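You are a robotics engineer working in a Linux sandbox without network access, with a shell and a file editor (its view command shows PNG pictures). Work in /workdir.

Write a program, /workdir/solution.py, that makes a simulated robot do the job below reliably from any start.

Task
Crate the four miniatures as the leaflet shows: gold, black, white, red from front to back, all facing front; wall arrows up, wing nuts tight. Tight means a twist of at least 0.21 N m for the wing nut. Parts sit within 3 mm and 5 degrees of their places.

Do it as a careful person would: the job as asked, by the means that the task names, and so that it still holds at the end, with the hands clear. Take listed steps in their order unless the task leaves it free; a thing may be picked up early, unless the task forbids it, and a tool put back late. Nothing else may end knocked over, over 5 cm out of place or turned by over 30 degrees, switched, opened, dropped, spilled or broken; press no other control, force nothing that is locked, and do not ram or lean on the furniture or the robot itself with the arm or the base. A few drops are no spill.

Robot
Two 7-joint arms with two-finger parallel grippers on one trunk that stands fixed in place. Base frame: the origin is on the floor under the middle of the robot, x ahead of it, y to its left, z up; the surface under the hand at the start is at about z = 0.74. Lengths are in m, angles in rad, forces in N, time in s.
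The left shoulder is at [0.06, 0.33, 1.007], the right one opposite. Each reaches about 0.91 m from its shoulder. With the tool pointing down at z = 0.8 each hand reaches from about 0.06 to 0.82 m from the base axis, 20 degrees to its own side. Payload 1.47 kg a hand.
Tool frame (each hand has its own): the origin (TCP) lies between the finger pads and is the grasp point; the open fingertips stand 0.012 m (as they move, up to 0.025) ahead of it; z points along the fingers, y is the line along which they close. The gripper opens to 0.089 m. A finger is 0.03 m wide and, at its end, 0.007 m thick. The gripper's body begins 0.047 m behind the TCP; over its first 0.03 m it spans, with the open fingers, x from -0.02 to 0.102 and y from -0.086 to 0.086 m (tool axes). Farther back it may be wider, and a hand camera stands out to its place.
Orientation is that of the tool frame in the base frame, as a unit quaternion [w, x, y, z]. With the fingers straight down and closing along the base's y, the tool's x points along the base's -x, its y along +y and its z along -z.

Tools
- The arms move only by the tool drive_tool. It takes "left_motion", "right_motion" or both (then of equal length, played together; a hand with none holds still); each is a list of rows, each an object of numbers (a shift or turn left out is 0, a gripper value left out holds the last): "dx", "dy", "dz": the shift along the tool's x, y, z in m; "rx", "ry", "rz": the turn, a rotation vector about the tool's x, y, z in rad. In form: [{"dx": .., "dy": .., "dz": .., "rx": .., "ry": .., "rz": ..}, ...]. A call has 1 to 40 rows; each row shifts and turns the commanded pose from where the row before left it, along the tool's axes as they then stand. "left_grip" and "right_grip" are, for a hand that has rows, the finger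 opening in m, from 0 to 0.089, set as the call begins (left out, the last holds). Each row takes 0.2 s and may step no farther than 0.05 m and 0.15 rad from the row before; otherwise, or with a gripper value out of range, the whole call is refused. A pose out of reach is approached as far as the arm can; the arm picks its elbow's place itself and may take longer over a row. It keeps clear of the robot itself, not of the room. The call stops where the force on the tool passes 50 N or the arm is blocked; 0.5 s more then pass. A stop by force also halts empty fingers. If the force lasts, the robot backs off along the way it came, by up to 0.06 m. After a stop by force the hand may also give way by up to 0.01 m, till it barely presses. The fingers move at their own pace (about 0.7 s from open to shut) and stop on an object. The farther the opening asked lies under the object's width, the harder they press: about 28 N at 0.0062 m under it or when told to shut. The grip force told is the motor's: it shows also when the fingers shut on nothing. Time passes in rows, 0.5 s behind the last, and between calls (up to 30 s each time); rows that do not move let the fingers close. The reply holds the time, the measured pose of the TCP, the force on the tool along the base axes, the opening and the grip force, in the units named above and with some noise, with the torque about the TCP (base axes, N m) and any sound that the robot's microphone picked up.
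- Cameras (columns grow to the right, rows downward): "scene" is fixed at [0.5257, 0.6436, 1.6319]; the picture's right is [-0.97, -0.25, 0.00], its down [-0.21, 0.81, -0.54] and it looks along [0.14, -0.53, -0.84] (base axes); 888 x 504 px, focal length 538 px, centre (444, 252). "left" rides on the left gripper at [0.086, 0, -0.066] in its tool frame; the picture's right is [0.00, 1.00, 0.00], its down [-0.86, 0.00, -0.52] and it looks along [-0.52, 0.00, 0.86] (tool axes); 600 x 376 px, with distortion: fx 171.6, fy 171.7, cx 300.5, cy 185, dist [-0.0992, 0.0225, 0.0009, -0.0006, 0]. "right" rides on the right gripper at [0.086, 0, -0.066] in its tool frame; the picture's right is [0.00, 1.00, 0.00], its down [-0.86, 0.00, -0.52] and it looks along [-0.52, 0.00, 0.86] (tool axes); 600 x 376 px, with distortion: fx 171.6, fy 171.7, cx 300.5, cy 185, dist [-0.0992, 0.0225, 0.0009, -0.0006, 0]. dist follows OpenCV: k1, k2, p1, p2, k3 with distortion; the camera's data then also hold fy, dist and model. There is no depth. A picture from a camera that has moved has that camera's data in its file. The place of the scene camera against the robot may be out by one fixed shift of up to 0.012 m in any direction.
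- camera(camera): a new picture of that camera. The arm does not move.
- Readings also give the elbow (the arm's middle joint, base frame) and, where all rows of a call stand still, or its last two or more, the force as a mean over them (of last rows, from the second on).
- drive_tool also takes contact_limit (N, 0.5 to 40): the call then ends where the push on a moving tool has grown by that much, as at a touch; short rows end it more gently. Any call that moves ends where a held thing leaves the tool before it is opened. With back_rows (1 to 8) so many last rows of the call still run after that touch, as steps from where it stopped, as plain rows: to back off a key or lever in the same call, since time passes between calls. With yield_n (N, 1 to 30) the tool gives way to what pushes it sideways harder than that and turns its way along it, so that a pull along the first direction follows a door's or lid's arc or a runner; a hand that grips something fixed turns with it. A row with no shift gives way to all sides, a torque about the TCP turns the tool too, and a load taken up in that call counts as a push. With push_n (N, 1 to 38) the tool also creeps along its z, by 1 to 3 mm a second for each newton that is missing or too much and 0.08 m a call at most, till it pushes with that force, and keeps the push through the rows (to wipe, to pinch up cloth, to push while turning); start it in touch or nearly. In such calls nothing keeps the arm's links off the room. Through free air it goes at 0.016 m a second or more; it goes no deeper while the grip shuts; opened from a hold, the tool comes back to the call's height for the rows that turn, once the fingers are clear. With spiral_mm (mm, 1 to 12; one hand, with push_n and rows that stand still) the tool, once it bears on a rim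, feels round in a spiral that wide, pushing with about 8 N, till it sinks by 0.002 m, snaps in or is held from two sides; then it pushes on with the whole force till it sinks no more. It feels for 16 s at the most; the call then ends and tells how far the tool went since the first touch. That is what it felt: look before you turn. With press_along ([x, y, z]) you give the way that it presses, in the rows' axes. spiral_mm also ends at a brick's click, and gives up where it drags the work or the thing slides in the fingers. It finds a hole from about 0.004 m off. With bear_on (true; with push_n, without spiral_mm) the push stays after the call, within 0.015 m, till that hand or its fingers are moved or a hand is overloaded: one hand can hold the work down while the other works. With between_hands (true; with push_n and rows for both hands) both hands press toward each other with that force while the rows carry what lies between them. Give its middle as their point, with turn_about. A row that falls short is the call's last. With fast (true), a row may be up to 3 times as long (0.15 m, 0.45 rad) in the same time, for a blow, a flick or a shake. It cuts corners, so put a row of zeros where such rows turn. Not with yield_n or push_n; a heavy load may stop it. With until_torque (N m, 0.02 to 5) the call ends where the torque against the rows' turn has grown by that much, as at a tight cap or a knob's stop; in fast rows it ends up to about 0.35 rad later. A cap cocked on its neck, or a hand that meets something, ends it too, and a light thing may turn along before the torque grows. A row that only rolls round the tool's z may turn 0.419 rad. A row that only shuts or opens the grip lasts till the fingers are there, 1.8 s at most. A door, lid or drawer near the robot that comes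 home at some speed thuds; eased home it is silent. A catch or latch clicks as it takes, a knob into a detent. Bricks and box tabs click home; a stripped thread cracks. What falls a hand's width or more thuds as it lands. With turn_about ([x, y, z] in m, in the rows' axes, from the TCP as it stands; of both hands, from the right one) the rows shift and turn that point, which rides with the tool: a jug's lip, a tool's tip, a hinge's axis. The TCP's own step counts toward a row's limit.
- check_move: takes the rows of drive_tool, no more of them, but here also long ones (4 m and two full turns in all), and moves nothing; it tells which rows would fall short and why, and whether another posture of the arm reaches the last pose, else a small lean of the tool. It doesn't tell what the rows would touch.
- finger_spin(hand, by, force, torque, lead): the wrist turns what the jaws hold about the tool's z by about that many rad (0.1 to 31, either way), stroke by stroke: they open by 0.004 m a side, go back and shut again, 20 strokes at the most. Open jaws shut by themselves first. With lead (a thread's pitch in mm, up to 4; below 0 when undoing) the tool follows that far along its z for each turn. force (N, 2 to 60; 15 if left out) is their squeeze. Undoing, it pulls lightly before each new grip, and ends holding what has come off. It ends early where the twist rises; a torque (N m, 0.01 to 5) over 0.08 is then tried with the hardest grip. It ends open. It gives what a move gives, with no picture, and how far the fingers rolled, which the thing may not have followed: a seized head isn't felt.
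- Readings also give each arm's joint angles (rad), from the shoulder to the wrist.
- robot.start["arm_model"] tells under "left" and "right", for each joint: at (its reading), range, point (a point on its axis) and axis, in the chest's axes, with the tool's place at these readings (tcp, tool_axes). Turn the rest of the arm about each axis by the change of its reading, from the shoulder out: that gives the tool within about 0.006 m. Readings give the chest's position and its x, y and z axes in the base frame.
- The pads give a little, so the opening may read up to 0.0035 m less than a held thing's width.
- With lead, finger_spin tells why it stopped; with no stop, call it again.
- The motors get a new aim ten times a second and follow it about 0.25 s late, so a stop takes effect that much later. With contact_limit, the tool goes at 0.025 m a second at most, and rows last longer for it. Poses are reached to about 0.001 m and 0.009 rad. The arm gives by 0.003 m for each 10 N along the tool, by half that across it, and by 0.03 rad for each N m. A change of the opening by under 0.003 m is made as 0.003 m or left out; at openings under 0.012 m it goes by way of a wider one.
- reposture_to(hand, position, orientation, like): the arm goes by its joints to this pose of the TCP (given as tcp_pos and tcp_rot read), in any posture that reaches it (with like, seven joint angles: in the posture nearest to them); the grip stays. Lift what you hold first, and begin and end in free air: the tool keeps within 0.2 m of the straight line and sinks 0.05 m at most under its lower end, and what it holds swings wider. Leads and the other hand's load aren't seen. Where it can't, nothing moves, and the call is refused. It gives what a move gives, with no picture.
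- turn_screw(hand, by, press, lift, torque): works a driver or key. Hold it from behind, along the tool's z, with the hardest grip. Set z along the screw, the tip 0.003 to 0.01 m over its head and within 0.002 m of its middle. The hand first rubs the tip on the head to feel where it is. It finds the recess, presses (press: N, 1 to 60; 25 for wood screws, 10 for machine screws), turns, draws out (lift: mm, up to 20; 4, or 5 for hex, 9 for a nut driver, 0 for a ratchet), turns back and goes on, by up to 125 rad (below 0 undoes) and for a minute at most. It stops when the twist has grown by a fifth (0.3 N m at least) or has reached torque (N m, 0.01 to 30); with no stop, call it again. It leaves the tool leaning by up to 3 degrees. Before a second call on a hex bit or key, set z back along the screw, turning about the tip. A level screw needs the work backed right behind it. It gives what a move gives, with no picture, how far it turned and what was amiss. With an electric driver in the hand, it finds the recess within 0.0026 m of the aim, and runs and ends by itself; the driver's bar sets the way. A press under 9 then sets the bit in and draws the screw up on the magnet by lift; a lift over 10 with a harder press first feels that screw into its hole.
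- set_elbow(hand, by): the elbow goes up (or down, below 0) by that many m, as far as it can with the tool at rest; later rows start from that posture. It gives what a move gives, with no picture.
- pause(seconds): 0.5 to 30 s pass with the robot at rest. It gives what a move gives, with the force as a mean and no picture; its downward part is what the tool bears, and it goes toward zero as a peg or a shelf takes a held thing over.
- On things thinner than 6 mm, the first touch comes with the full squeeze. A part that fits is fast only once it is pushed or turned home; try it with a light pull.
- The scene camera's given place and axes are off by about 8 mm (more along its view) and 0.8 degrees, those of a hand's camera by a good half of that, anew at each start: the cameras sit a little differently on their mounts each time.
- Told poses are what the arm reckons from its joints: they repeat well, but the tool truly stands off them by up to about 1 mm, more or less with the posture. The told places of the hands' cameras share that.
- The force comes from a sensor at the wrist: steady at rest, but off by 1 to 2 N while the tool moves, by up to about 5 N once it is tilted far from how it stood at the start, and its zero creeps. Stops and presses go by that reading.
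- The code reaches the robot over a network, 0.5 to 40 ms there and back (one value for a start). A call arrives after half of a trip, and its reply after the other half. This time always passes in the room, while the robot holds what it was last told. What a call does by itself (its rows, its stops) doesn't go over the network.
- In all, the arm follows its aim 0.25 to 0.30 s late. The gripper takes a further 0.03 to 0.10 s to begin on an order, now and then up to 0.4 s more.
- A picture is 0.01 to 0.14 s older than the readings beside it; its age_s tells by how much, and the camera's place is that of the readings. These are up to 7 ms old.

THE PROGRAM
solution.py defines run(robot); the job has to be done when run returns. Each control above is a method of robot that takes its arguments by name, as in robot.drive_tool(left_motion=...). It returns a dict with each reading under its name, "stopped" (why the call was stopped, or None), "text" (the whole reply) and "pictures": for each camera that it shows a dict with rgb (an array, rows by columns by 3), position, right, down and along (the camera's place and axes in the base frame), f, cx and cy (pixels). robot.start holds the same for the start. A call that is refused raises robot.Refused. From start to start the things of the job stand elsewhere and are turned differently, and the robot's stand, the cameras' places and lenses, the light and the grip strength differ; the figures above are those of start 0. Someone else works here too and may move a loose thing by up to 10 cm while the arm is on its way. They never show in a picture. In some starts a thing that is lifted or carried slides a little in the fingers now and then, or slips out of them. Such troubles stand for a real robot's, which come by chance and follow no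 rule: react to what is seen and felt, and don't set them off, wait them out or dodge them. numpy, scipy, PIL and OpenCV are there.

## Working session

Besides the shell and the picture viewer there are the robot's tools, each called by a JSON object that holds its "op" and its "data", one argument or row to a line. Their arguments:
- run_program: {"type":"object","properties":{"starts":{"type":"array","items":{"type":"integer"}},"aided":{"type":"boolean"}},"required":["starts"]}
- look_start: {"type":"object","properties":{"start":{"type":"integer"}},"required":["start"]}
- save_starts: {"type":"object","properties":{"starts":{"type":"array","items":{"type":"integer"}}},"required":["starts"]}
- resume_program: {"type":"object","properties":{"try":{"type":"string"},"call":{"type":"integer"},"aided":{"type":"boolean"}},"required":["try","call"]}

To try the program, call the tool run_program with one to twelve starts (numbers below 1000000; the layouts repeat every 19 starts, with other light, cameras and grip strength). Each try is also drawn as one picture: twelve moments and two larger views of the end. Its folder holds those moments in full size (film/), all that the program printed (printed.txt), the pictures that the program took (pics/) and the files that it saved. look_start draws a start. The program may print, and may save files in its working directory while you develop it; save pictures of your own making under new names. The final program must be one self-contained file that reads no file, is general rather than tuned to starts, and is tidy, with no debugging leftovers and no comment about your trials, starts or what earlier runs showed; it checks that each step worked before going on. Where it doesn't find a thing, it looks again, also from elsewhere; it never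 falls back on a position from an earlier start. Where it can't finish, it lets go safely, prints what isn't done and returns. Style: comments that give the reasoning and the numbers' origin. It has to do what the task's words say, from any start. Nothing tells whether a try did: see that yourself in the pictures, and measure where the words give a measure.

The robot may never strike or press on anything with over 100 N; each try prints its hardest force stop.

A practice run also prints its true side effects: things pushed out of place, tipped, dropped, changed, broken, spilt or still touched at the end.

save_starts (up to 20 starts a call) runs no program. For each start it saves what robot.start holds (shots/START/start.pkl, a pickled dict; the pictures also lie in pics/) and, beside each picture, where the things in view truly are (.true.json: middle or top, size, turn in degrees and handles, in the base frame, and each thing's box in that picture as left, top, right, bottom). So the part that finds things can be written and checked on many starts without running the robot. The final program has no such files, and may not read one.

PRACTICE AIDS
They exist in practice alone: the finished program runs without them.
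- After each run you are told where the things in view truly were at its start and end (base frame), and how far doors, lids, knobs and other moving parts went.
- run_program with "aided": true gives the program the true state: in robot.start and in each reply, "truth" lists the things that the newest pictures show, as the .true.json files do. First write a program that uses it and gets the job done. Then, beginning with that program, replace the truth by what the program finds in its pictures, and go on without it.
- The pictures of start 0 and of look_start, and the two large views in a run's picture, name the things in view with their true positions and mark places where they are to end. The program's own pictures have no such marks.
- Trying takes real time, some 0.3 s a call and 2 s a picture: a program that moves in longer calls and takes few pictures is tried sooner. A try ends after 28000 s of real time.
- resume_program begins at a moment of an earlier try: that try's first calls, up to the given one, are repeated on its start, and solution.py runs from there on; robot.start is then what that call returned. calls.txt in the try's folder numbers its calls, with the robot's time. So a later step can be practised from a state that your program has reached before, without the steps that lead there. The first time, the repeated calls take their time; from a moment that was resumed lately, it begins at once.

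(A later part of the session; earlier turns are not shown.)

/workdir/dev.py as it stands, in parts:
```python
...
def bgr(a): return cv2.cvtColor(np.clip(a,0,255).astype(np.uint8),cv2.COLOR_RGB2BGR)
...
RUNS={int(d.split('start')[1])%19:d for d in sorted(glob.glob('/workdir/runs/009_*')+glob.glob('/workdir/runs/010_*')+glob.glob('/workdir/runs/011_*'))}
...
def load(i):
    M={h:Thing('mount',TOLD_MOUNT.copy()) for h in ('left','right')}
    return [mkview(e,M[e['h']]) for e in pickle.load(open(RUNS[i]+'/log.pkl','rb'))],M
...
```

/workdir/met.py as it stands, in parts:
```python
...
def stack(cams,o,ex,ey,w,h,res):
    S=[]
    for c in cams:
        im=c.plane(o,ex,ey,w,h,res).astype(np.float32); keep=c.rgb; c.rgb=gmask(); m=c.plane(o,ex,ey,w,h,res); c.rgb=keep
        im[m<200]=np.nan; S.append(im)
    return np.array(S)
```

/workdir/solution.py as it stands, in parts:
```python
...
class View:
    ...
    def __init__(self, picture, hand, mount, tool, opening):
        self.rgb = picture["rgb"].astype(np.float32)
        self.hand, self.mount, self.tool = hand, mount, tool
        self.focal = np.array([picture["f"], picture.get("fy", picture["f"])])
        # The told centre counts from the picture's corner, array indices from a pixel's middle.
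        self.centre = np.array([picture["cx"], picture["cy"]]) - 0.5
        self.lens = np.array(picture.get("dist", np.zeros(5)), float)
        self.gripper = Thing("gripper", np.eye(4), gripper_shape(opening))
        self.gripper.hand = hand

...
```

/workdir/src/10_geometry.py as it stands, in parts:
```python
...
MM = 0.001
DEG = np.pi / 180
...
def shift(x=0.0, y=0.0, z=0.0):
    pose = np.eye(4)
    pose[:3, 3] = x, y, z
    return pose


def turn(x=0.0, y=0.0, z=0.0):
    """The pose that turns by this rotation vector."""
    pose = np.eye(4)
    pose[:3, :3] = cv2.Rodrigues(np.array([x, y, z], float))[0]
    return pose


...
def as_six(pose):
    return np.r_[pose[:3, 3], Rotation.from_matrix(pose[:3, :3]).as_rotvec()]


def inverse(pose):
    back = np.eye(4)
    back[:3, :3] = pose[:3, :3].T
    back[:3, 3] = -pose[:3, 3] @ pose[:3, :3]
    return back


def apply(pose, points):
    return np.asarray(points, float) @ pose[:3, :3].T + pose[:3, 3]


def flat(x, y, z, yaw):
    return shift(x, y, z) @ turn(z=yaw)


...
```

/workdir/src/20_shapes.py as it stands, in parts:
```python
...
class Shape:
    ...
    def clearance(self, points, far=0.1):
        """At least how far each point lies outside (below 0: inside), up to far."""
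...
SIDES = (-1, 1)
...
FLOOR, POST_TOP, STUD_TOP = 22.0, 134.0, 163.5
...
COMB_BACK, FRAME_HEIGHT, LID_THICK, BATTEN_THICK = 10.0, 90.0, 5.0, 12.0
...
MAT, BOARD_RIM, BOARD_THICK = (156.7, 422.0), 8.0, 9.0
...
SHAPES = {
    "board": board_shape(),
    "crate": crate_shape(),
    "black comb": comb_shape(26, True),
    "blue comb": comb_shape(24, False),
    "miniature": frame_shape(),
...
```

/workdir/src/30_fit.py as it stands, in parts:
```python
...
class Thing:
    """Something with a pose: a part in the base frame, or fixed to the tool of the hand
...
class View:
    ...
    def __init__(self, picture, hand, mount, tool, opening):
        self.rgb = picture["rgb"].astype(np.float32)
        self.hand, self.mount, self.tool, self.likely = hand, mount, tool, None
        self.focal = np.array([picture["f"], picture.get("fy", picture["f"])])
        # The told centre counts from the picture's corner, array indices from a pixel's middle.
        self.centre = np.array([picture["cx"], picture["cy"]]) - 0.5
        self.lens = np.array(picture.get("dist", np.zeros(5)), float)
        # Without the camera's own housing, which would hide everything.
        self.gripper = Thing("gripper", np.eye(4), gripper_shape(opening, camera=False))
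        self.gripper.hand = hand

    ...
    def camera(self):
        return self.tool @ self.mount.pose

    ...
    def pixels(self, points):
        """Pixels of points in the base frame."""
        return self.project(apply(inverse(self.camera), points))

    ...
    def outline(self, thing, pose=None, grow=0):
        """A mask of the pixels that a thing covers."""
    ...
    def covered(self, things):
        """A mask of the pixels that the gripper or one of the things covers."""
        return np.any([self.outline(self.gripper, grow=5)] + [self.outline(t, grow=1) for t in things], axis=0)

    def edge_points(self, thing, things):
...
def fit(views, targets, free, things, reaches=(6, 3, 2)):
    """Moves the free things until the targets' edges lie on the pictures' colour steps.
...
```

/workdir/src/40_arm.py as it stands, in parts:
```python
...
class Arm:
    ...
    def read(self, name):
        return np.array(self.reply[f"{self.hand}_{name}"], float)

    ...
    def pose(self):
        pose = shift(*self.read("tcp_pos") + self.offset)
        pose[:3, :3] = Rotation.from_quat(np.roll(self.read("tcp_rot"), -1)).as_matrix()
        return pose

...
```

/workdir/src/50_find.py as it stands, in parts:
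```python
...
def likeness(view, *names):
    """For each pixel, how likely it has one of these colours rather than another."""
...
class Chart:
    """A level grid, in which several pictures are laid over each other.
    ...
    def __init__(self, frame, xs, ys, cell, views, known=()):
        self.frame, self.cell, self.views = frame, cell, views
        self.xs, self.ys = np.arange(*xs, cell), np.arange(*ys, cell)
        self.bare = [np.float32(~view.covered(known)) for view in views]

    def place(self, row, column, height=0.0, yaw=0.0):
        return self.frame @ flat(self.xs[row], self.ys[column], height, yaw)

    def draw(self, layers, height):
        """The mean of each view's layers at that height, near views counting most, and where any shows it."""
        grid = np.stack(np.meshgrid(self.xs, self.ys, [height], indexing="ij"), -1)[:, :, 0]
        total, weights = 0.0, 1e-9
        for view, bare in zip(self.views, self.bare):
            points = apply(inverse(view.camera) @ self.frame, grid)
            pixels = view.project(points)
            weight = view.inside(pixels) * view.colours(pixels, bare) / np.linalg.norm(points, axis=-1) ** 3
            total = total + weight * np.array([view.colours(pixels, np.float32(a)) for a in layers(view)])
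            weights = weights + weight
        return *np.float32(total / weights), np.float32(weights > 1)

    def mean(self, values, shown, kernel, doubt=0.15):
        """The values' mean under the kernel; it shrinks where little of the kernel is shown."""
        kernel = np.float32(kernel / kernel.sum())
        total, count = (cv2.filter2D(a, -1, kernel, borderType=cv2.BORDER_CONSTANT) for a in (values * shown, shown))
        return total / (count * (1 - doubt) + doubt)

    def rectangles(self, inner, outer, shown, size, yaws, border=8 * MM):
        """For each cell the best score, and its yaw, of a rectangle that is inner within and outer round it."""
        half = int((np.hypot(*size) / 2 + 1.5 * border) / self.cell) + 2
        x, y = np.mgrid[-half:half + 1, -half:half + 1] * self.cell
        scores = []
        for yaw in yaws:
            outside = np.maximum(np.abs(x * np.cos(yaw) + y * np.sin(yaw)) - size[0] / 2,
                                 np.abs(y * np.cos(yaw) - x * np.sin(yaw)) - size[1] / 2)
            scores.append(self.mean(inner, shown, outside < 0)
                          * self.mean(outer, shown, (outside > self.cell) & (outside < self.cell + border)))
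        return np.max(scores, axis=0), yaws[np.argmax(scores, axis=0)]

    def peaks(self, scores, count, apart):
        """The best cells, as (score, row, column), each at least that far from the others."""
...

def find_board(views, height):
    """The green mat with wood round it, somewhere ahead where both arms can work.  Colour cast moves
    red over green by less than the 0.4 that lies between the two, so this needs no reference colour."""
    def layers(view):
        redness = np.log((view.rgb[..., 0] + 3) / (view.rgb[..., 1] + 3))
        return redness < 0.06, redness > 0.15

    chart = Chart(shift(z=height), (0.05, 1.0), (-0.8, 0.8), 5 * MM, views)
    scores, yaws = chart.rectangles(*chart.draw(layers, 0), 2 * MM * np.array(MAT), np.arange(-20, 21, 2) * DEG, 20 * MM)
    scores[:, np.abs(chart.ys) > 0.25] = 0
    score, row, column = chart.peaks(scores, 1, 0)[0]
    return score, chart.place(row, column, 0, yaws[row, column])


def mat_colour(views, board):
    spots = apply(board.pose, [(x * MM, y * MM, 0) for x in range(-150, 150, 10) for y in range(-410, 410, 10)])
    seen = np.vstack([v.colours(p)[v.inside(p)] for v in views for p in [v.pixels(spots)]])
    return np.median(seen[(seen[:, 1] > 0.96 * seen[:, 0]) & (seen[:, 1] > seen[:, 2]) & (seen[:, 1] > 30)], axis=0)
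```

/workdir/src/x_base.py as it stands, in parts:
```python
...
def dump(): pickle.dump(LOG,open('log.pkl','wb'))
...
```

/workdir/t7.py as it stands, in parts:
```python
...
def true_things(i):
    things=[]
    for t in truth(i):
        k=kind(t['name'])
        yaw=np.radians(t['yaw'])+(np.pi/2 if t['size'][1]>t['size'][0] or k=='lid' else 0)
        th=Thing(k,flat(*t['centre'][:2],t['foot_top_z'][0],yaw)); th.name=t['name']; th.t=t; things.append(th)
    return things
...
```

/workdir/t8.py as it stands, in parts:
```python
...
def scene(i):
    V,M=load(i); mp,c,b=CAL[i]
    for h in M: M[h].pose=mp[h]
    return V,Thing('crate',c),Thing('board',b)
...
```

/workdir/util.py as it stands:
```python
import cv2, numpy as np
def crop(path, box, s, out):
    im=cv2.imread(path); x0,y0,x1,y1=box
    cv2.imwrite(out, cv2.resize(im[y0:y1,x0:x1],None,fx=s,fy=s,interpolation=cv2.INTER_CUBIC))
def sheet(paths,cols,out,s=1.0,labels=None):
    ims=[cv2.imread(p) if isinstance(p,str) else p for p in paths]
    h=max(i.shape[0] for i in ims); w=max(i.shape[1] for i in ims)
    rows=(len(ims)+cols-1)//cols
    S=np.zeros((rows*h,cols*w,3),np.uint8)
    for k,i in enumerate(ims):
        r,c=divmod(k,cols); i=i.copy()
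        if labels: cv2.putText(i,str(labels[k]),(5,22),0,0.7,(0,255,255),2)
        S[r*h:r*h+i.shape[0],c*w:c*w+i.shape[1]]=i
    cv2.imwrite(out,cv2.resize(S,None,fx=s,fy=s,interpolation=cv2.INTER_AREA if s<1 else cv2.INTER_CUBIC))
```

```bash
cd /workdir && python - <<'E'
s=open('src/50_find.py').read()
s=s.replace('''    return score, chart.place(row, column, 0, yaws[row, column])
''','''    # Parts cover about half of the mat, so the board scores 0.35 to 0.5.
    return chart.place(row, column, 0, yaws[row, column]) if score > 0.25 else None
''')
s+='''

GROUND = ("mat", "bench", "wood")
PAINT = {"black comb": ("black comb",), "blue comb": ("blue comb",), "batten": ("batten",),
         "lid": ("wood",), "crate": ("wood",), "wall": ("wood",)}
# The rolls about its length in which each kind of part can come to rest, in degrees.
RESTS = {"black comb": (0, 90, -90, 180), "blue comb": (0, 90, -90, 180), "batten": (0, 90),
         "lid": (0,), "crate": (0,), "nut": (0, 90, -90, 180)}
# How far a fit may move a part that lies about: one that straddles the board's edge is rolled.
LOOSE = (0.004, 0.004, 0.004, 0.2, 0.05, 0.05)


def resting(kind, roll):
    """A part's pose over the middle of the spot on which it rests, and its size as it lies."""
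    rolled = turn(x=roll * DEG)
    corners = apply(rolled, SHAPES[kind].corners)
    low, high = corners.min(0), corners.max(0)
    return shift(*-(low + high)[:2] / 2, -low[2]) @ rolled, high - low


def nearest_views(views, point, count=3):
    showing = [v for v in views if v.inside(v.pixels(point), 25) and not v.covered([])[tuple(np.int32(v.pixels(point))[::-1])]]
    return sorted(showing, key=lambda v: np.linalg.norm(v.camera[:3, 3] - point))[:count]


def agreement(thing, views, things):
    """How much of a part's outline has its colour, less what has it just outside."""
    inside, outside = [], []
    for view in views:
        body, bare = view.outline(thing), ~view.covered([t for t in things if t is not thing and t.kind != "board"])
        like = 1 - likeness(view, *GROUND) if thing.kind == "nut" else likeness(view, *PAINT[thing.kind])
        inside.append(like[body & bare])
        outside.append(like[view.outline(thing, grow=4) & ~view.outline(thing, grow=1) & bare])
    inside, outside = np.concatenate(inside), np.concatenate(outside)
    return inside.sum() / (len(inside) + 20) - outside.sum() / (len(outside) + 20)


def search(kind, chart, things, allowed, count):
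    """The likeliest parts of a kind in a chart, best first, as (score, thing).  The colour gives
    places; the model's edges then tell the exact pose, and which side is up."""
    height = {"lid": LID_THICK, "crate": FLOOR}.get(kind, SHAPES[kind].bounds[1, 2] / MM * 0.7) * MM
    inner, shown = chart.draw(lambda view: [likeness(view, *PAINT[kind])], height)
    size = resting(kind, 0)[1]
    scores, yaws = chart.rectangles(inner, 1 - inner, shown, size, np.arange(0, 180, 5) * DEG)
    found = []
    for score, row, column in chart.peaks(scores * allowed, count + 1, max(size[1], 0.03) * 0.8):
        if score < 0.2:
            break
        views, tries = nearest_views(chart.views, chart.place(row, column)[:3, 3]), []
        for roll, spin in itertools.product(RESTS[kind], (0, np.pi / 2)[:1 + (kind in ("lid", "crate"))]):
            thing = Thing(kind, chart.place(row, column, 0, yaws[row, column] + spin) @ resting(kind, roll)[0])
            (support, _), = fit(views, [thing], {thing: LOOSE}, things, (7, 4, 2))
            tries.append((support * agreement(thing, views, things), thing))
            print('   ',kind,'%.2f'%score,roll,spin,'%.2f %.2f'%(support,tries[-1][0]/support)) if DEBUG else 0
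        found.append(max(tries, key=lambda t: t[0]))
    return sorted(found, key=lambda t: -t[0])
DEBUG=0
'''
open('src/50_find.py','w').write(s)
s=open('src/30_fit.py').read()
s=s.replace('''        return np.any([self.outline(self.gripper, grow=5)] + [self.outline(t, grow=1) for t in things], axis=0)
''','''        if self.own is None:
            self.own = self.outline(self.gripper, grow=5)
        return np.any([self.own] + [self.outline(t, grow=1) for t in things], axis=0)
''').replace("self.hand, self.mount, self.tool, self.likely = hand, mount, tool, None","self.hand, self.mount, self.tool = hand, mount, tool\n        self.likely = self.own = None")
open('src/30_fit.py','w').write(s)
E
cat > t10.py <<'E'
from t8 import *
def prep(i):
    V,crate,board=scene(i); V=[v for v in V if v.tag!='wall']
    for h in ('left','right'):
        W=[v for v in V if v.hand==h]; W[0].mount.colour=mat_colour(W,board)
    T=true_things(i); known=[t for t in T if t.kind in('miniature','wall')]+[crate]
    return V,crate,board,T,known
if __name__=='__main__':
  for i in [int(a) for a in sys.argv[1:]] or sorted(RUNS):
    V,crate,board,T,known=prep(i)
    t=time.time()
    ch=Chart(board.pose,(-.3,.25),(-.6,.3),.003,V,known)
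    allowed=(ch.xs[:,None]>-.205)&(ch.xs[:,None]<.19)&(ch.ys[None]>-.55)
    out=''
    for k,n in (('lid',1),('blue comb',2),('black comb',2),('batten',2)):
        F=search(k,ch,known+[board],allowed,n); out+=' |'+k[:3]
        for sc,th in F:
            d=[np.linalg.norm(np.array(x.t['centre'])-th.middle) for x in T if x.kind==k]; x=[x for x in T if x.kind==k][np.argmin(d)] if d else None
            out+=' %.2f:%.1f'%(sc,min(d+[.999])*1e3)
            if x and min(d)<.02:
                tilt=np.degrees(np.arccos(th.pose[2,2]))
                if abs(tilt-x.t['tilt'])>3: out+='(tilt %d vs %d)'%(tilt,x.t['tilt'])
    print(i,out,'%.1fs'%(time.time()-t))
E
python t10.py
```

```text
Traceback (most recent call last):
  File "/workdir/t10.py", line 16, in <module>
    F=search(k,ch,known+[board],allowed,n); out+=' |'+k[:3]
  File "solution", line 820, in search
  File "solution", line 738, in rectangles
TypeError: return arrays must be of ArrayType
```

```bash
cd /workdir && sed -i 's/inner, 1 - inner, shown, size, np.arange/inner, 1 - inner, shown, size[:2], np.arange/' src/50_find.py && python t10.py
```

```text
0  |lid 0.62:1.3 0.05:597.9 |blu 0.78:1.0 0.70:0.6 0.40:32.7 |bla 0.53:0.9 0.43:1.4 0.21:27.0 |bat 0.47:1.1(tilt 6 vs 0) 0.28:29.9 0.26:28.3 5.4s
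1  |lid 0.60:1.6 0.14:362.6 |blu 0.74:0.6 0.71:1.9 0.38:20.0 |bla 0.57:2.8 0.34:2.4(tilt 4 vs 0) 0.31:15.6 |bat 0.52:5.4(tilt 6 vs 0) 0.48:0.5(tilt 3 vs 0) 0.36:26.1 5.4s
2  |lid 0.51:1.8 0.15:382.2 |blu 0.79:2.2 0.71:2.0 0.38:24.8 |bla 0.57:1.0 0.39:1.8 0.30:26.1 |bat 0.62:1.9 0.58:3.4(tilt 3 vs 0) 0.40:23.4 5.4s
3  |lid 0.59:0.7 0.15:351.8 |blu 0.84:1.6 0.72:0.7 0.41:25.3 |bla 0.55:0.8 0.45:0.9 0.29:16.8 |bat 0.57:0.9(tilt 3 vs 0) 0.57:0.6 0.30:27.0 5.1s
4  |lid 0.58:1.9 0.13:348.1 |blu 0.80:1.6 0.68:4.0 0.42:25.5 |bla 0.50:1.9 0.38:1.7 0.18:27.0 |bat 0.60:2.6 0.55:3.4(tilt 10 vs 0) 0.37:22.8 5.0s
5  |lid 0.60:2.5 0.15:407.6 |blu 0.67:2.4 0.65:1.8 0.32:34.3 |bla 0.51:2.2 0.32:26.9 0.29:25.0 |bat 0.58:1.9 0.45:1.6 0.35:25.5 4.8s
6  |lid 0.58:0.8 0.13:422.3 |blu 0.81:2.1 0.73:1.6 0.35:18.8 |bla 0.56:3.0 0.30:3.3(tilt 81 vs 18) 0.29:31.8 |bat 0.58:1.5 0.53:1.1 0.35:26.4 5.1s
7  |lid 0.53:2.1 0.18:369.7 |blu 0.73:1.9 0.65:1.6 0.41:31.8 |bla 0.54:1.6 0.52:2.9 0.26:24.8 |bat 0.57:3.0(tilt 10 vs 0) 0.48:3.1(tilt 5 vs 0) 0.35:25.6 5.2s
8  |lid 0.56:0.6 0.17:360.8 |blu 0.79:1.0 0.70:1.1 0.38:18.5 |bla 0.57:1.3 0.55:2.4 0.31:26.0 |bat 0.62:6.2(tilt 6 vs 0) 0.56:2.1 0.29:29.4 5.2s
9  |lid 0.56:2.5 0.11:351.7 |blu 0.79:2.0 0.68:1.6 0.42:27.3 |bla 0.58:2.8 0.53:2.2 0.30:16.6 |bat 0.53:2.1(tilt 5 vs 0) 0.52:2.5(tilt 8 vs 0) 0.33:27.0 5.2s
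10  |lid 0.57:1.2 0.14:438.3 |blu 0.85:2.5 0.76:2.7 0.44:24.5 |bla 0.63:2.3 0.60:3.5 0.30:25.6 |bat 0.51:1.5(tilt 5 vs 0) 0.31:26.5 0.31:28.8 5.3s
11  |lid 0.48:0.8 0.12:401.1 |blu 0.78:1.8 0.71:2.2 0.38:22.7 |bla 0.56:3.2 0.51:2.6 0.29:25.7 |bat 0.56:2.1 0.54:1.9(tilt 3 vs 0) 0.34:27.8 5.2s
13  |lid 0.61:1.7 0.16:356.9 |blu 0.82:1.7 0.75:2.3 0.42:25.8 |bla 0.62:1.4 0.60:2.5 0.31:31.9 |bat 0.53:1.4(tilt 5 vs 0) 0.47:2.2 0.34:28.9 5.2s
14  |lid 0.55:2.6 0.05:551.8 |blu 0.73:2.3 0.69:2.1 0.36:18.0 |bla 0.53:1.3 0.52:0.9 0.28:25.5 |bat 0.58:3.2 0.55:2.0(tilt 5 vs 0) 0.35:30.3 5.2s
15  |lid 0.53:1.1 0.13:329.3 |blu 0.73:1.5 0.67:2.9 0.39:26.0 |bla 0.53:0.8 0.45:1.9 0.25:33.1 |bat 0.58:1.1 0.53:1.9(tilt 5 vs 0) 0.38:29.5 5.1s
16  |lid 0.73:1.3 0.16:355.7 |blu 0.80:1.7 0.74:1.7 0.40:23.4 |bla 0.57:2.8 0.55:1.0 0.29:27.0 |bat 0.57:2.8(tilt 3 vs 0) 0.54:1.9 0.35:29.1 5.0s
17  |lid 0.39:2.2 0.05:673.1 |blu 0.79:1.5 0.70:1.6 0.43:24.6 |bla 0.54:1.0 0.34:1.4 0.21:27.5 |bat 0.55:2.1(tilt 3 vs 0) 0.45:0.8(tilt 3 vs 0) 0.38:25.5 5.2s
18  |lid 0.52:0.5 0.16:393.5 |blu 0.71:1.1 0.71:0.4 0.36:24.1 |bla 0.52:2.5 0.51:2.5 0.27:18.2 |bat 0.51:3.3 0.45:1.5(tilt 6 vs 0) 0.27:25.9 5.2s
```

```bash
cd /workdir && python - <<'E'
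s=open('src/50_find.py').read()
a=s.index('    def rectangles(self'); b=s.index('def find_board')
s=s[:a]+'''    def rectangles(self, inner, outer, shown, size, yaws, allowed, count, border=8 * MM):
        """The best places, as (score, pose), for a rectangle that is inner within and outer round it."""
        half = int((np.hypot(*size) / 2 + 1.5 * border) / self.cell) + 2
        x, y = np.mgrid[-half:half + 1, -half:half + 1] * self.cell
        scores = []
        for yaw in yaws:
            outside = np.maximum(np.abs(x * np.cos(yaw) + y * np.sin(yaw)) - size[0] / 2,
                                 np.abs(y * np.cos(yaw) - x * np.sin(yaw)) - size[1] / 2)
            scores.append(self.mean(inner, shown, outside < 0)
                          * self.mean(outer, shown, (outside > self.cell) & (outside < self.cell + border)))
        best, yaws, found = np.max(scores, axis=0) * allowed, yaws[np.argmax(scores, axis=0)], []
        for _ in range(count):
            row, column = np.unravel_index(best.argmax(), best.shape)
            place = flat(self.xs[row], self.ys[column], 0, yaws[row, column])
            found.append((best[row, column], self.frame @ place))
            best[(np.abs(apply(inverse(place), self.grid)[..., :2]) < 0.8 * np.array(size)).all(-1)] = 0
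        return found


'''+s[b:]
s=s.replace('''        self.bare = [np.float32(~view.covered(known)) for view in views]

    def place(self, row, column, height=0.0, yaw=0.0):
        return self.frame @ flat(self.xs[row], self.ys[column], height, yaw)
''','''        self.grid = np.stack(np.meshgrid(self.xs, self.ys, [0.0], indexing="ij"), -1)[:, :, 0]
        self.bare = [np.float32(~view.covered(known)) for view in views]
''')
s=s.replace('''        grid = np.stack(np.meshgrid(self.xs, self.ys, [height], indexing="ij"), -1)[:, :, 0]
''','').replace("apply(inverse(view.camera) @ self.frame, grid)","apply(inverse(view.camera) @ self.frame @ shift(z=height), self.grid)")
a=s.index('    scores, yaws = chart.rectangles(*chart.draw(layers'); b=s.index('def mat_colour')
s=s[:a]+'''    (score, place), = chart.rectangles(*chart.draw(layers, 0), 2 * MM * np.array(MAT), np.arange(-20, 21, 2) * DEG,
                                       np.abs(chart.ys) < 0.25, 1, 20 * MM)
    # Parts cover about half of the mat, so the board scores 0.35 to 0.5.
    return place if score > 0.25 else None


'''+s[b:]
s=s.replace('''# How far a fit may move a part that lies about: one that straddles the board's edge is rolled.
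LOOSE = (0.004, 0.004, 0.004, 0.2, 0.05, 0.05)
''','')
a=s.index('def search(')
s=s[:a]+'''def slack_at_rest(thing, board):
    """How far a fit may move a part that lies about.  On the board it lies level;
    over the board's edge it may be rolled or lie lower."""
    beyond = (np.abs(apply(inverse(board.pose) @ thing.pose, thing.shape.corners)[:, :2]) / MM - MAT).max()
    sunk, rolled = (0.0007, 0.005) if beyond < BOARD_RIM else (0.004, 0.15)
    upright = np.abs(thing.pose[2, :3]) > 0.7
    return np.r_[np.where(upright, sunk, 0.004), np.where(upright, 0.05, [rolled, rolled / 4, rolled / 4])]


def search(kind, chart, board, things, allowed, count):
    """The likeliest parts of a kind in a chart, best first, as (score, thing).  The colour gives
    places; the model's edges then tell the exact pose, and which side is up."""
    height = {"lid": LID_THICK, "crate": FLOOR}.get(kind, SHAPES[kind].bounds[1, 2] / MM * 0.7) * MM
    inner, shown = chart.draw(lambda view: [likeness(view, *PAINT[kind])], height)
    found = []
    for score, place in chart.rectangles(inner, 1 - inner, shown, resting(kind, 0)[1][:2],
                                         np.arange(0, 180, 5) * DEG, allowed, count + 1):
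        if score < 0.15:
            break
        views, tries = nearest_views(chart.views, place[:3, 3], 4), []
        for roll, spin in itertools.product(RESTS[kind], (0, np.pi / 2)[:1 + (kind in ("lid", "crate"))]):
            thing = Thing(kind, place @ turn(z=spin) @ resting(kind, roll)[0])
            (support, _), = fit(views, [thing], {thing: slack_at_rest(thing, board)}, things, (7, 4, 2))
            tries.append((support * agreement(thing, views, things), thing))
            print('   ',kind,'%.2f'%score,place[:2,3],roll,spin,'%.2f %.2f'%(support,tries[-1][0]/support),as_six(thing.pose)*[1e3,1e3,1e3,57,57,57]) if DEBUG else 0
        found.append(max(tries, key=lambda t: t[0]))
    return sorted(found, key=lambda t: -t[0])
DEBUG=0
'''
open('src/50_find.py','w').write(s)
E
sed -i 's/search(k,ch,known+\[board\],allowed,n)/search(k,ch,board,known+[board],allowed,n)/' t10.py; python t10.py
```

```text
0  |lid 0.62:1.3 0.06:597.8 |blu 0.74:0.5 0.70:0.6 0.07:58.4 |bla 0.52:0.6 0.44:1.4 0.03:19.5(tilt 89 vs 0) |bat 0.50:0.7 0.45:0.7 0.08:88.6 5.8s
1  |lid 0.55:1.5 0.12:364.8 |blu 0.69:0.7 0.66:0.6 0.06:60.1 |bla 0.57:2.1 0.38:1.7(tilt 3 vs 0) 0.04:17.0 |bat 0.50:1.8 0.49:2.3 0.05:26.0 5.8s
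2  |lid 0.50:1.0 0.11:385.3 |blu 0.72:1.6 0.67:2.1 0.07:56.1 |bla 0.57:1.2 0.38:1.9 0.05:18.5(tilt 89 vs 0) |bat 0.59:1.3 0.56:1.0(tilt 5 vs 0) 0.06:310.0 5.8s
3  |lid 0.59:0.4 0.21:346.4 |blu 0.85:1.5 0.71:0.8 0.07:57.1 |bla 0.55:1.3 0.45:0.9 0.04:20.5 |bat 0.53:1.4 0.48:1.2 0.14:245.9 6.2s
4  |lid 0.56:2.0 0.12:348.9 |blu 0.74:1.7 0.62:2.1 0.09:60.4 |bla 0.51:2.4 0.37:1.9 0.03:22.6 |bat 0.54:2.7 0.50:2.4 0.03:22.0 6.2s
5  |lid 0.54:2.5 0.15:400.8 |blu 0.66:2.4 0.65:2.4 0.10:24.3 |bla 0.51:2.4 0.42:2.9 0.04:25.5 |bat 0.57:1.5 0.45:1.5 0.07:23.5 5.9s
6  |lid 0.60:0.9 0.11:422.5 |blu 0.76:2.1 0.71:2.0 0.04:43.1 |bla 0.56:1.7 0.31:2.7(tilt 83 vs 18) 0.07:81.4 |bat 0.58:1.3 0.54:1.8 0.01:306.3 6.0s
7  |lid 0.52:2.4 0.17:368.1 |blu 0.71:2.6 0.67:2.5 0.06:58.6 |bla 0.53:2.2 0.52:3.1 0.05:28.5 |bat 0.55:2.3 0.48:2.1 0.16:141.5 5.5s
8  |lid 0.56:0.6 0.15:361.3 |blu 0.74:1.0 0.69:0.9 0.09:63.3 |bla 0.56:1.5 0.56:1.6 0.08:57.5 |bat 0.57:1.9 0.53:1.1 0.14:17.0(tilt 99 vs 0) 4.6s
9  |lid 0.52:3.2 0.12:354.5 |blu 0.80:2.1 0.70:1.5 0.10:76.9 |bla 0.57:2.4 0.55:1.8 0.08:57.3 |bat 0.54:1.2 0.53:1.2 0.10:91.8 4.6s
10  |lid 0.58:2.5 0.13:439.4 |blu 0.83:2.7 0.75:2.6 0.06:58.2 |bla 0.57:2.4 0.57:3.0 0.05:29.1 |bat 0.53:2.2 0.44:3.6(tilt 112 vs 21) 0.06:104.5 4.6s
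11  |lid 0.48:0.7 0.12:402.5 |blu 0.77:1.6 0.69:3.1 0.03:22.8 |bla 0.55:2.2 0.52:2.7 0.06:80.5 |bat 0.56:1.4 0.53:1.4 0.04:25.3 4.7s
13  |lid 0.58:1.5 0.12:357.4 |blu 0.76:2.1 0.69:1.9 0.06:57.8 |bla 0.59:1.8 0.57:1.2 0.07:35.1 |bat 0.56:1.3 0.48:1.7 0.07:85.5 4.8s
14  |lid 0.52:3.0 0.05:555.1 |blu 0.71:1.8 0.70:2.1 0.07:60.8 |bla 0.54:1.1 0.52:1.5 0.06:26.0 |bat 0.52:1.7 0.50:1.2 0.05:24.8 4.7s
15  |lid 0.50:0.7 0.12:331.8 |blu 0.67:0.8 0.59:1.0 0.06:33.6 |bla 0.53:1.1 0.46:1.6 0.08:77.5 |bat 0.57:1.0 0.53:0.6 0.19:105.8 4.7s
16  |lid 0.68:1.3 0.18:362.0 |blu 0.78:2.0 0.72:2.0 0.07:52.0 |bla 0.57:1.8 0.56:2.0 0.08:57.0 |bat 0.57:2.4 0.51:1.5 0.04:25.3 4.6s
17  |lid 0.42:1.0 0.04:673.1 |blu 0.71:1.2 0.70:1.9 0.06:40.3 |bla 0.52:0.9 0.33:1.6 0.04:21.5 |bat 0.54:0.1 0.46:0.3 0.15:145.3 4.7s
18  |lid 0.49:0.5 0.15:395.9 |blu 0.74:1.3 0.71:1.3 0.06:36.7 |bla 0.52:1.8 0.50:1.9 0.05:27.7 |bat 0.48:0.9 0.46:0.3 0.07:12.2(tilt 0 vs 16) 4.7s
```

```bash
cd /workdir && python - <<'E'
s=open('src/50_find.py').read()
a=s.index('def slack_at_rest(')
s=s[:a]+'''def overhangs(thing, board):
    corners = apply(inverse(board.pose) @ thing.pose, thing.shape.corners)
    return (np.abs(corners[:, :2]) / MM - MAT).max() > BOARD_RIM


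def slack_at_rest(thing, board):
    """How far a fit may move a part that lies about.  On the board it lies level;
    over the board's edge it may be rolled or lie lower."""
    sunk, rolled = (0.004, 0.1) if overhangs(thing, board) else (0.0007, 0.005)
    upright = np.abs(thing.pose[2, :3]) > 0.7
    return np.r_[np.where(upright, sunk, 0.004), np.where(upright, 0.05, [rolled, rolled / 3, rolled / 3])]


def settle(kind, place, views, board, things):
    """Tries each way in which a part may lie at this place.  Returns the best as (score, thing)."""
    tries = []
    for roll, spin in itertools.product(RESTS[kind], (0, 90) if kind in ("lid", "crate") else (0,)):
        thing = Thing(kind, place @ turn(z=spin * DEG) @ resting(kind, roll)[0])
        tries.append(thing)
        if overhangs(thing, board) and kind not in ("lid", "crate"):
            # With one side on the bench, 9 mm lower, it is rolled by about 20 degrees.
            tries += [Thing(kind, place @ shift(z=-6 * MM) @ resting(kind, roll + 18 * side)[0]) for side in SIDES]
    scores = [fit(views, [t], {t: slack_at_rest(t, board)}, things, (7, 4, 2))[0][0] * agreement(t, views, things)
              for t in tries]
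    if DEBUG: print(kind,np.round(scores,2),[int(np.degrees(np.arccos(t.pose[2,2]))) for t in tries])
    return max(scores), tries[np.argmax(scores)]


def search(kind, chart, board, things, allowed, count):
    """The likeliest parts of a kind in a chart, best first.  The colour gives places;
    the model's edges then tell the exact pose, and which side is up."""
    height = {"lid": LID_THICK, "crate": FLOOR}.get(kind, SHAPES[kind].bounds[1, 2] / MM * 0.7) * MM
    inner, shown = chart.draw(lambda view: [likeness(view, *PAINT[kind])], height)
    places = chart.rectangles(inner, 1 - inner, shown, resting(kind, 0)[1][:2], np.arange(0, 180, 5) * DEG,
                              allowed, count + 1)
    found = []
    for score, place in places:
        if score > 0.15 and len(found) < count:
            # True parts score 0.3 to 0.85, patches of like colour up to 0.2.
            score, thing = settle(kind, place, nearest_views(chart.views, place[:3, 3], 4), board, things)
            found += [thing] * (score > 0.25)
    return found
DEBUG=0
'''
s=s.replace("found += [thing] * (score > 0.25)","found += [thing] * int(score > 0.25)")
open('src/50_find.py','w').write(s)
s=open('t10.py').read()
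a=s.index('            d=[np.linalg')
s=s.replace("for sc,th in F:","for th in F:").replace("out+=' %.2f:%.1f'%(sc,min(d+[.999])*1e3)","out+=' %d,%d,%d'%tuple(np.round((th.middle-x.t['centre'])*1e3))").replace("    t=time.time()\n","    t=time.time(); import dev; dev.DEBUG=len(sys.argv)>1\n")
open('t10.py','w').write(s)
E
python t10.py; python t10.py 6 10 15
```

```text
0  |lid 1,1,-1 |blu 0,0,-1 0,0,0 |bla 0,0,0 1,0,-1 |bat 0,0,-1 0,-1,0 4.9s
1  |lid 0,1,-1 |blu 1,0,0 1,0,0 |bla 0,0,-2 1,1,-1(tilt 3 vs 0) |bat 1,0,-2 1,0,-2 4.6s
2  |lid 0,0,-1 |blu 0,0,-2 0,0,-2 |bla 0,-1,-1 1,-1,-1 |bat -1,-1,-1 -1,-1,-2 4.9s
3  |lid 0,0,0 |blu 0,0,-1 0,0,-1 |bla 0,0,-1 0,0,-1 |bat 0,0,-1 0,0,-1 4.8s
4  |lid 0,2,-1 |blu 0,2,-1 0,1,-1 |bla 0,1,-2 0,1,-2 |bat -1,1,-2 -1,1,-2 4.9s
5  |lid 2,0,-1 |blu 2,0,-1 2,0,-1 |bla 2,0,-2 2,0,-2 |bat 1,0,-1 1,1,0 5.7s
6  |lid 0,1,0 |blu 0,1,-2 0,1,-2 |bla 0,0,-2 0,0,-1 |bat 0,1,-2 0,0,-1 5.9s
7  |lid 2,1,-1 |blu 1,1,-2 1,1,-2 |bla 1,0,-2 1,0,-3 |bat 1,1,-2 1,1,-2 4.4s
8  |lid -1,0,0 |blu 0,-1,0 0,-1,0 |bla 0,-1,-1 0,-1,-1 |bat 0,-1,-1 0,0,-2 4.4s
9  |lid 0,3,-1 |blu 0,2,-1 0,1,1 |bla 0,1,-1 0,1,-2 |bat 0,1,-1 1,1,0 5.0s
10  |lid 0,1,-2 |blu 0,1,-2 0,1,-2 |bla 0,1,-3 0,1,-2 |bat 0,1,-2 -4,2,-1(tilt 112 vs 21) 4.5s
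11  |lid 1,0,0 |blu 0,0,-3 0,0,-2 |bla 1,0,-2 1,-1,-2 |bat 1,0,-1 1,0,-1 5.7s
13  |lid 0,1,-1 |blu 0,1,-2 0,1,-1 |bla 0,1,-2 0,1,-1 |bat 0,1,-1 0,1,-1 5.3s
14  |lid -1,2,2 |blu 0,1,1 0,2,1 |bla 1,1,0 0,1,1 |bat 0,1,-1 0,1,-1 4.4s
15  |lid 1,0,0 |blu 1,0,-1 1,0,0 |bla 0,0,-1 0,1,-2 |bat 0,0,0 0,0,-1 5.9s
16  |lid 0,1,-1 |blu 0,1,-2 0,1,-2 |bla 0,0,-2 0,0,-2 |bat -1,1,-2 0,0,-1 5.0s
17  |lid 0,1,0 |blu 0,1,-2 0,0,-1 |bla 0,0,-1 0,0,-2 |bat 0,0,0 0,0,0 4.9s
18  |lid 0,0,0 |blu 1,0,-1 0,0,-1 |bla 0,0,-2 0,0,-2 |bat 0,0,0 0,0,-1 5.1s
lid [0.6  0.46] [0, 0]
blue comb [0.76 0.76 0.77 0.32 0.32 0.31 0.35 0.34 0.34 0.31 0.3  0.3 ] [1, 1, 1, 89, 86, 100, 96, 97, 95, 178, 178, 178]
blue comb [0.71 0.24 0.27 0.28] [0, 90, 90, 179]
black comb [0.56 0.42 0.34 0.47] [0, 89, 89, 179]
black comb [0.3  0.43 0.25 0.24 0.27 0.21 0.32 0.39 0.29 0.25 0.29 0.23] [4, 18, 21, 85, 74, 108, 86, 105, 68, 171, 165, 157]
batten [0.54 0.23] [0, 89]
batten [0.58 0.27] [0, 89]
6  |lid 0,1,0 |blu 0,1,-2 0,1,-2 |bla 0,0,-2 0,0,-1 |bat 0,1,-2 0,0,-1 5.5s
lid [0.45 0.58] [0, 0]
blue comb [0.75 0.28 0.31 0.31] [0, 90, 90, 179]
blue comb [0.83 0.33 0.3  0.34] [0, 90, 90, 179]
black comb [0.57 0.43 0.37 0.49] [0, 89, 89, 179]
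black comb [0.57 0.38 0.41 0.48] [0, 89, 89, 179]
batten [0.53 0.31] [0, 89]
batten [0.4  0.4  0.3  0.44 0.28 0.45] [18, 19, 15, 111, 86, 112]
10  |lid 0,1,-2 |blu 0,1,-2 0,1,-2 |bla 0,1,-3 0,1,-2 |bat 0,1,-2 -4,2,-1(tilt 112 vs 21) 4.3s
lid [0.42 0.5 ] [0, 0]
blue comb [0.59 0.58 0.58 0.28 0.28 0.27 0.29 0.3  0.28 0.26 0.26 0.25] [0, 0, 0, 88, 86, 95, 93, 94, 93, 178, 179, 177]
blue comb [0.67 0.3  0.3  0.29] [0, 90, 90, 179]
black comb [0.53 0.39 0.37 0.48] [0, 89, 89, 179]
black comb [0.29 0.29 0.29 0.25 0.25 0.25 0.46 0.46 0.46 0.34 0.34 0.34] [1, 1, 2, 90, 90, 91, 88, 88, 87, 178, 178, 177]
batten [0.53 0.22] [0, 90]
batten [0.57 0.29] [0, 89]
15  |lid 1,0,0 |blu 1,0,-1 1,0,0 |bla 0,0,-1 0,1,-2 |bat 0,0,0 0,0,-1 5.4s
```

```bash
cd /workdir && python - <<'E'
s=open('src/50_find.py').read()
s=s.replace('''    tries = []
    for roll, spin in''','''    tries, odds = [], []
    for roll, spin in''').replace('''for side in SIDES]
    scores = [fit(views, [t], {t: slack_at_rest(t, board)}, things, (7, 4, 2))[0][0] * agreement(t, views, things)
              for t in tries]
''','''for side in SIDES]
        odds += [0.85 if roll else 1.0] * (len(tries) - len(odds))      # in doubt, it is right side up
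    scores = [fit(views, [t], {t: slack_at_rest(t, board)}, things, (7, 4, 2))[0][0] * agreement(t, views, things) * odd
              for t, odd in zip(tries, odds)]
''')
open('src/50_find.py','w').write(s)
E
cat > t11.py <<'E'
from t10 import *
import dev
def parts(i):
    V,crate,board,T,known=prep(i)
    f='cache_%d.pkl'%i
    if os.path.exists(f): P=[Thing(k,p) for k,p in pickle.load(open(f,'rb'))]
    else:
        ch=Chart(board.pose,(-.3,.25),(-.6,.3),.003,V,known)
        allowed=(ch.xs[:,None]>-.205)&(ch.xs[:,None]<.19)&(ch.ys[None]>-.55)
        P=[t for k,n in (('lid',1),('blue comb',2),('black comb',2),('batten',2)) for t in search(k,ch,board,known+[board],allowed,n)]
        pickle.dump([(t.kind,t.pose) for t in P],open(f,'wb'))
    return V,crate,board,T,known+P
if __name__=='__main__':
  ims=[]
  for i in [int(a) for a in sys.argv[1:]] or sorted(RUNS):
    V,crate,board,T,known=parts(i)
    ch=Chart(board.pose,(-.205,.2),(-.55,.15),.002,V,known)
    fg,shown=ch.draw(lambda v:[1-likeness(v,*GROUND)],.006)
    F=ch.rectangles(fg,1-fg,shown,(.026,.014),np.arange(0,180,30)*DEG,1,7,.008)
    print(i,np.array([f[0] for f in F]))
    im=bgr(np.dstack([fg*shown*255,fg*shown*255,fg*shown*255+(1-shown)*90])).copy()
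    for k,(s,p) in enumerate(F):
        x,y,_=(inverse(board.pose)@p)[:3,3]; c=(int((y+.55)/.002),int((x+.205)/.002)); cv2.circle(im,c,13,(0,255,0) if k<4 else (0,0,255),1)
    ims.append(im[::-1,::-1])
  sheet(ims,5,'v/a.png',1.0)
E
python t11.py
```

```text
0 [0.64 0.63 0.62 0.62 0.62 0.61 0.61]
1 [0.63 0.6  0.6  0.59 0.58 0.58 0.55]
2 [0.64 0.61 0.57 0.56 0.54 0.52 0.52]
3 [0.58 0.58 0.56 0.56 0.55 0.55 0.55]
4 [0.62 0.58 0.54 0.54 0.54 0.52 0.5 ]
5 [0.64 0.58 0.58 0.57 0.56 0.52 0.51]
6 [0.68 0.54 0.54 0.54 0.51 0.48 0.48]
7 [0.61 0.61 0.6  0.59 0.58 0.57 0.56]
8 [0.57 0.56 0.56 0.56 0.55 0.54 0.53]
9 [0.63 0.61 0.58 0.58 0.56 0.54 0.53]
10 [0.67 0.64 0.63 0.62 0.62 0.6  0.6 ]
11 [0.57 0.56 0.51 0.51 0.5  0.48 0.46]
13 [0.72 0.59 0.58 0.57 0.56 0.56 0.55]
14 [0.66 0.63 0.61 0.61 0.61 0.59 0.59]
15 [0.52 0.51 0.5  0.5  0.5  0.47 0.46]
16 [0.59 0.58 0.57 0.51 0.5  0.5  0.49]
17 [0.61 0.54 0.53 0.5  0.5  0.5  0.48]
18 [0.73 0.67 0.65 0.62 0.6  0.57 0.57]
```

View /workdir/v/a.png

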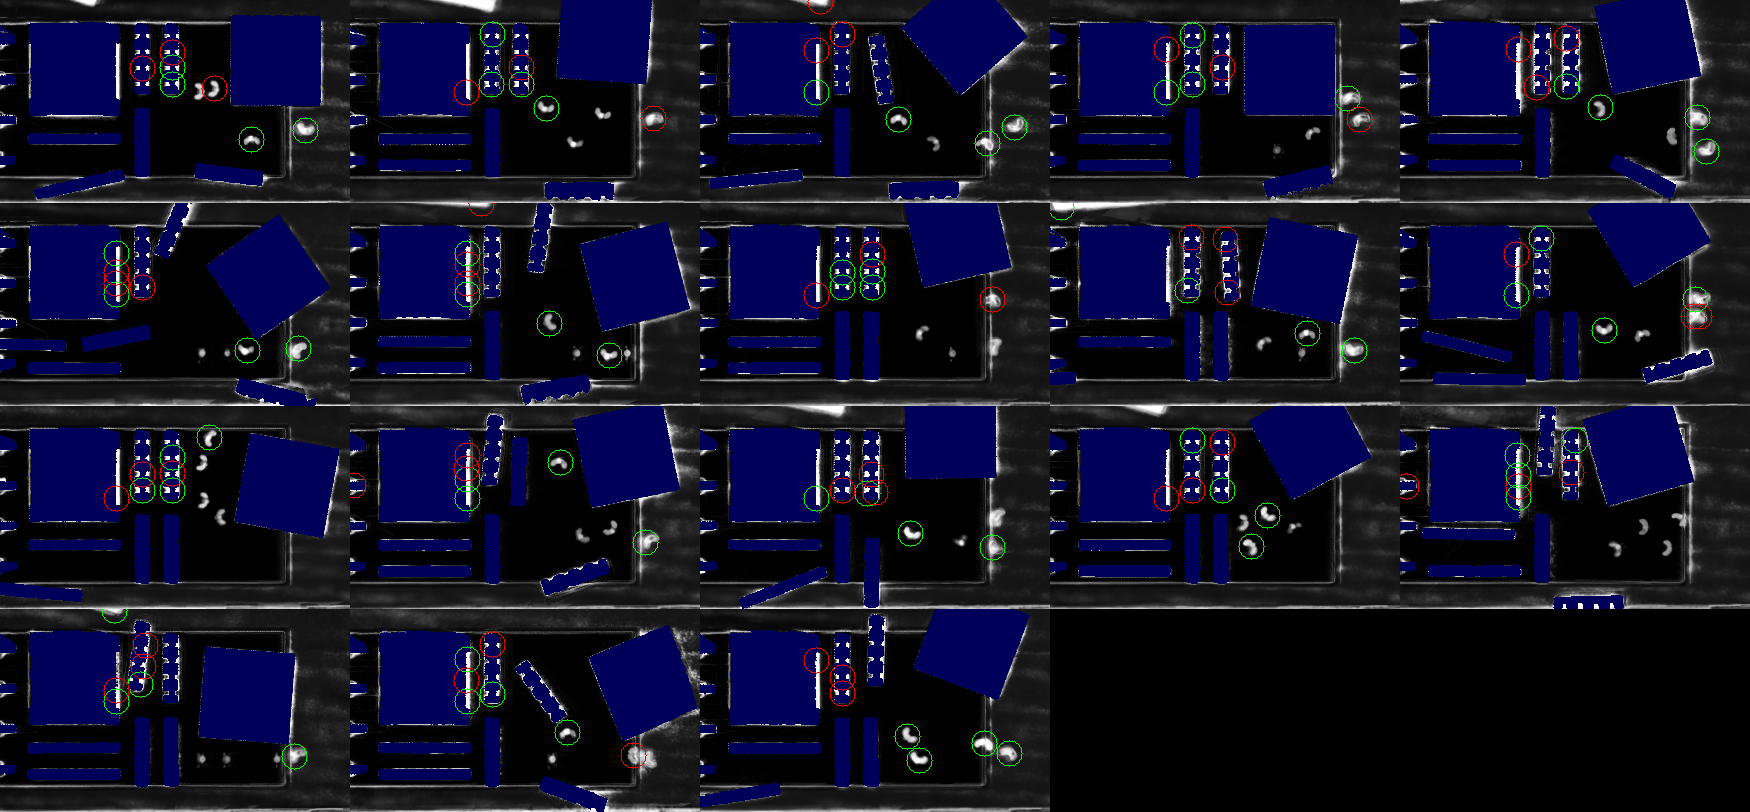

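```bash
cd /workdir && python - <<'E'
s=open('src/30_fit.py').read()
s=s.replace('''        """A mask of the pixels that the gripper or one of the things covers."""''','''        """A mask of the pixels that the gripper or one of the things covers."""''')
open('src/30_fit.py','w').write(s)
E
cat > t12.py <<'E'
from t11 import *
ims=[]
for i in (0,1,2,4,5,6,7,9,13,15,16,17):
    V,crate,board,T,known=parts(i)
    ch=Chart(board.pose,(-.205,.2),(-.55,.15),.002,V,known)
    fg,shown=ch.draw(lambda v:[1-likeness(v,*GROUND,'blue comb')],.006)
    P=apply(board.pose@shift(z=.006),ch.grid).reshape(-1,3); ok=np.ones(len(P),bool)
    for t in known: ok&=t.shape.clearance(apply(inverse(t.pose),P),.02)>.008
    F=ch.rectangles(fg,1-fg,shown,(.022,.014),np.arange(0,180,30)*DEG,ok.reshape(fg.shape)&(ch.xs[:,None]<.16),5,.008)
    print(i,np.array([f[0] for f in F]))
    for s,p in F:
        v=nearest_views(V,p[:3,3],1)[0]; u=np.int32(v.pixels(p[:3,3]))
        c=np.pad(v.rgb,((30,30),(30,30),(0,0)))[u[1]+10:u[1]+50,u[0]+10:u[0]+50]; l=np.pad(1-likeness(v,*GROUND),30)[u[1]+10:u[1]+50,u[0]+10:u[0]+50]
        ims.append(cv2.resize(np.hstack([bgr(c*1.3),bgr(np.dstack([l*255]*3))]),None,fx=2.3,fy=2.3,interpolation=cv2.INTER_CUBIC))
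sheet(ims,10,'v/a.png',1.0)
E
python t12.py
```

```text
0 [0.63 0.61 0.59 0.57 0.5 ]
1 [0.61 0.59 0.55 0.52 0.51]
2 [0.62 0.61 0.58 0.5  0.4 ]
4 [0.58 0.55 0.54 0.51 0.48]
5 [0.66 0.56 0.53 0.42 0.39]
6 [0.68 0.53 0.42 0.39 0.38]
7 [0.59 0.52 0.47 0.37 0.35]
9 [0.62 0.58 0.57 0.5  0.5 ]
13 [0.69 0.58 0.51 0.51 0.42]
15 [0.46 0.43 0.42 0.39 0.39]
16 [0.6  0.46 0.38 0.33 0.33]
17 [0.65 0.48 0.44 0.42 0.42]
```

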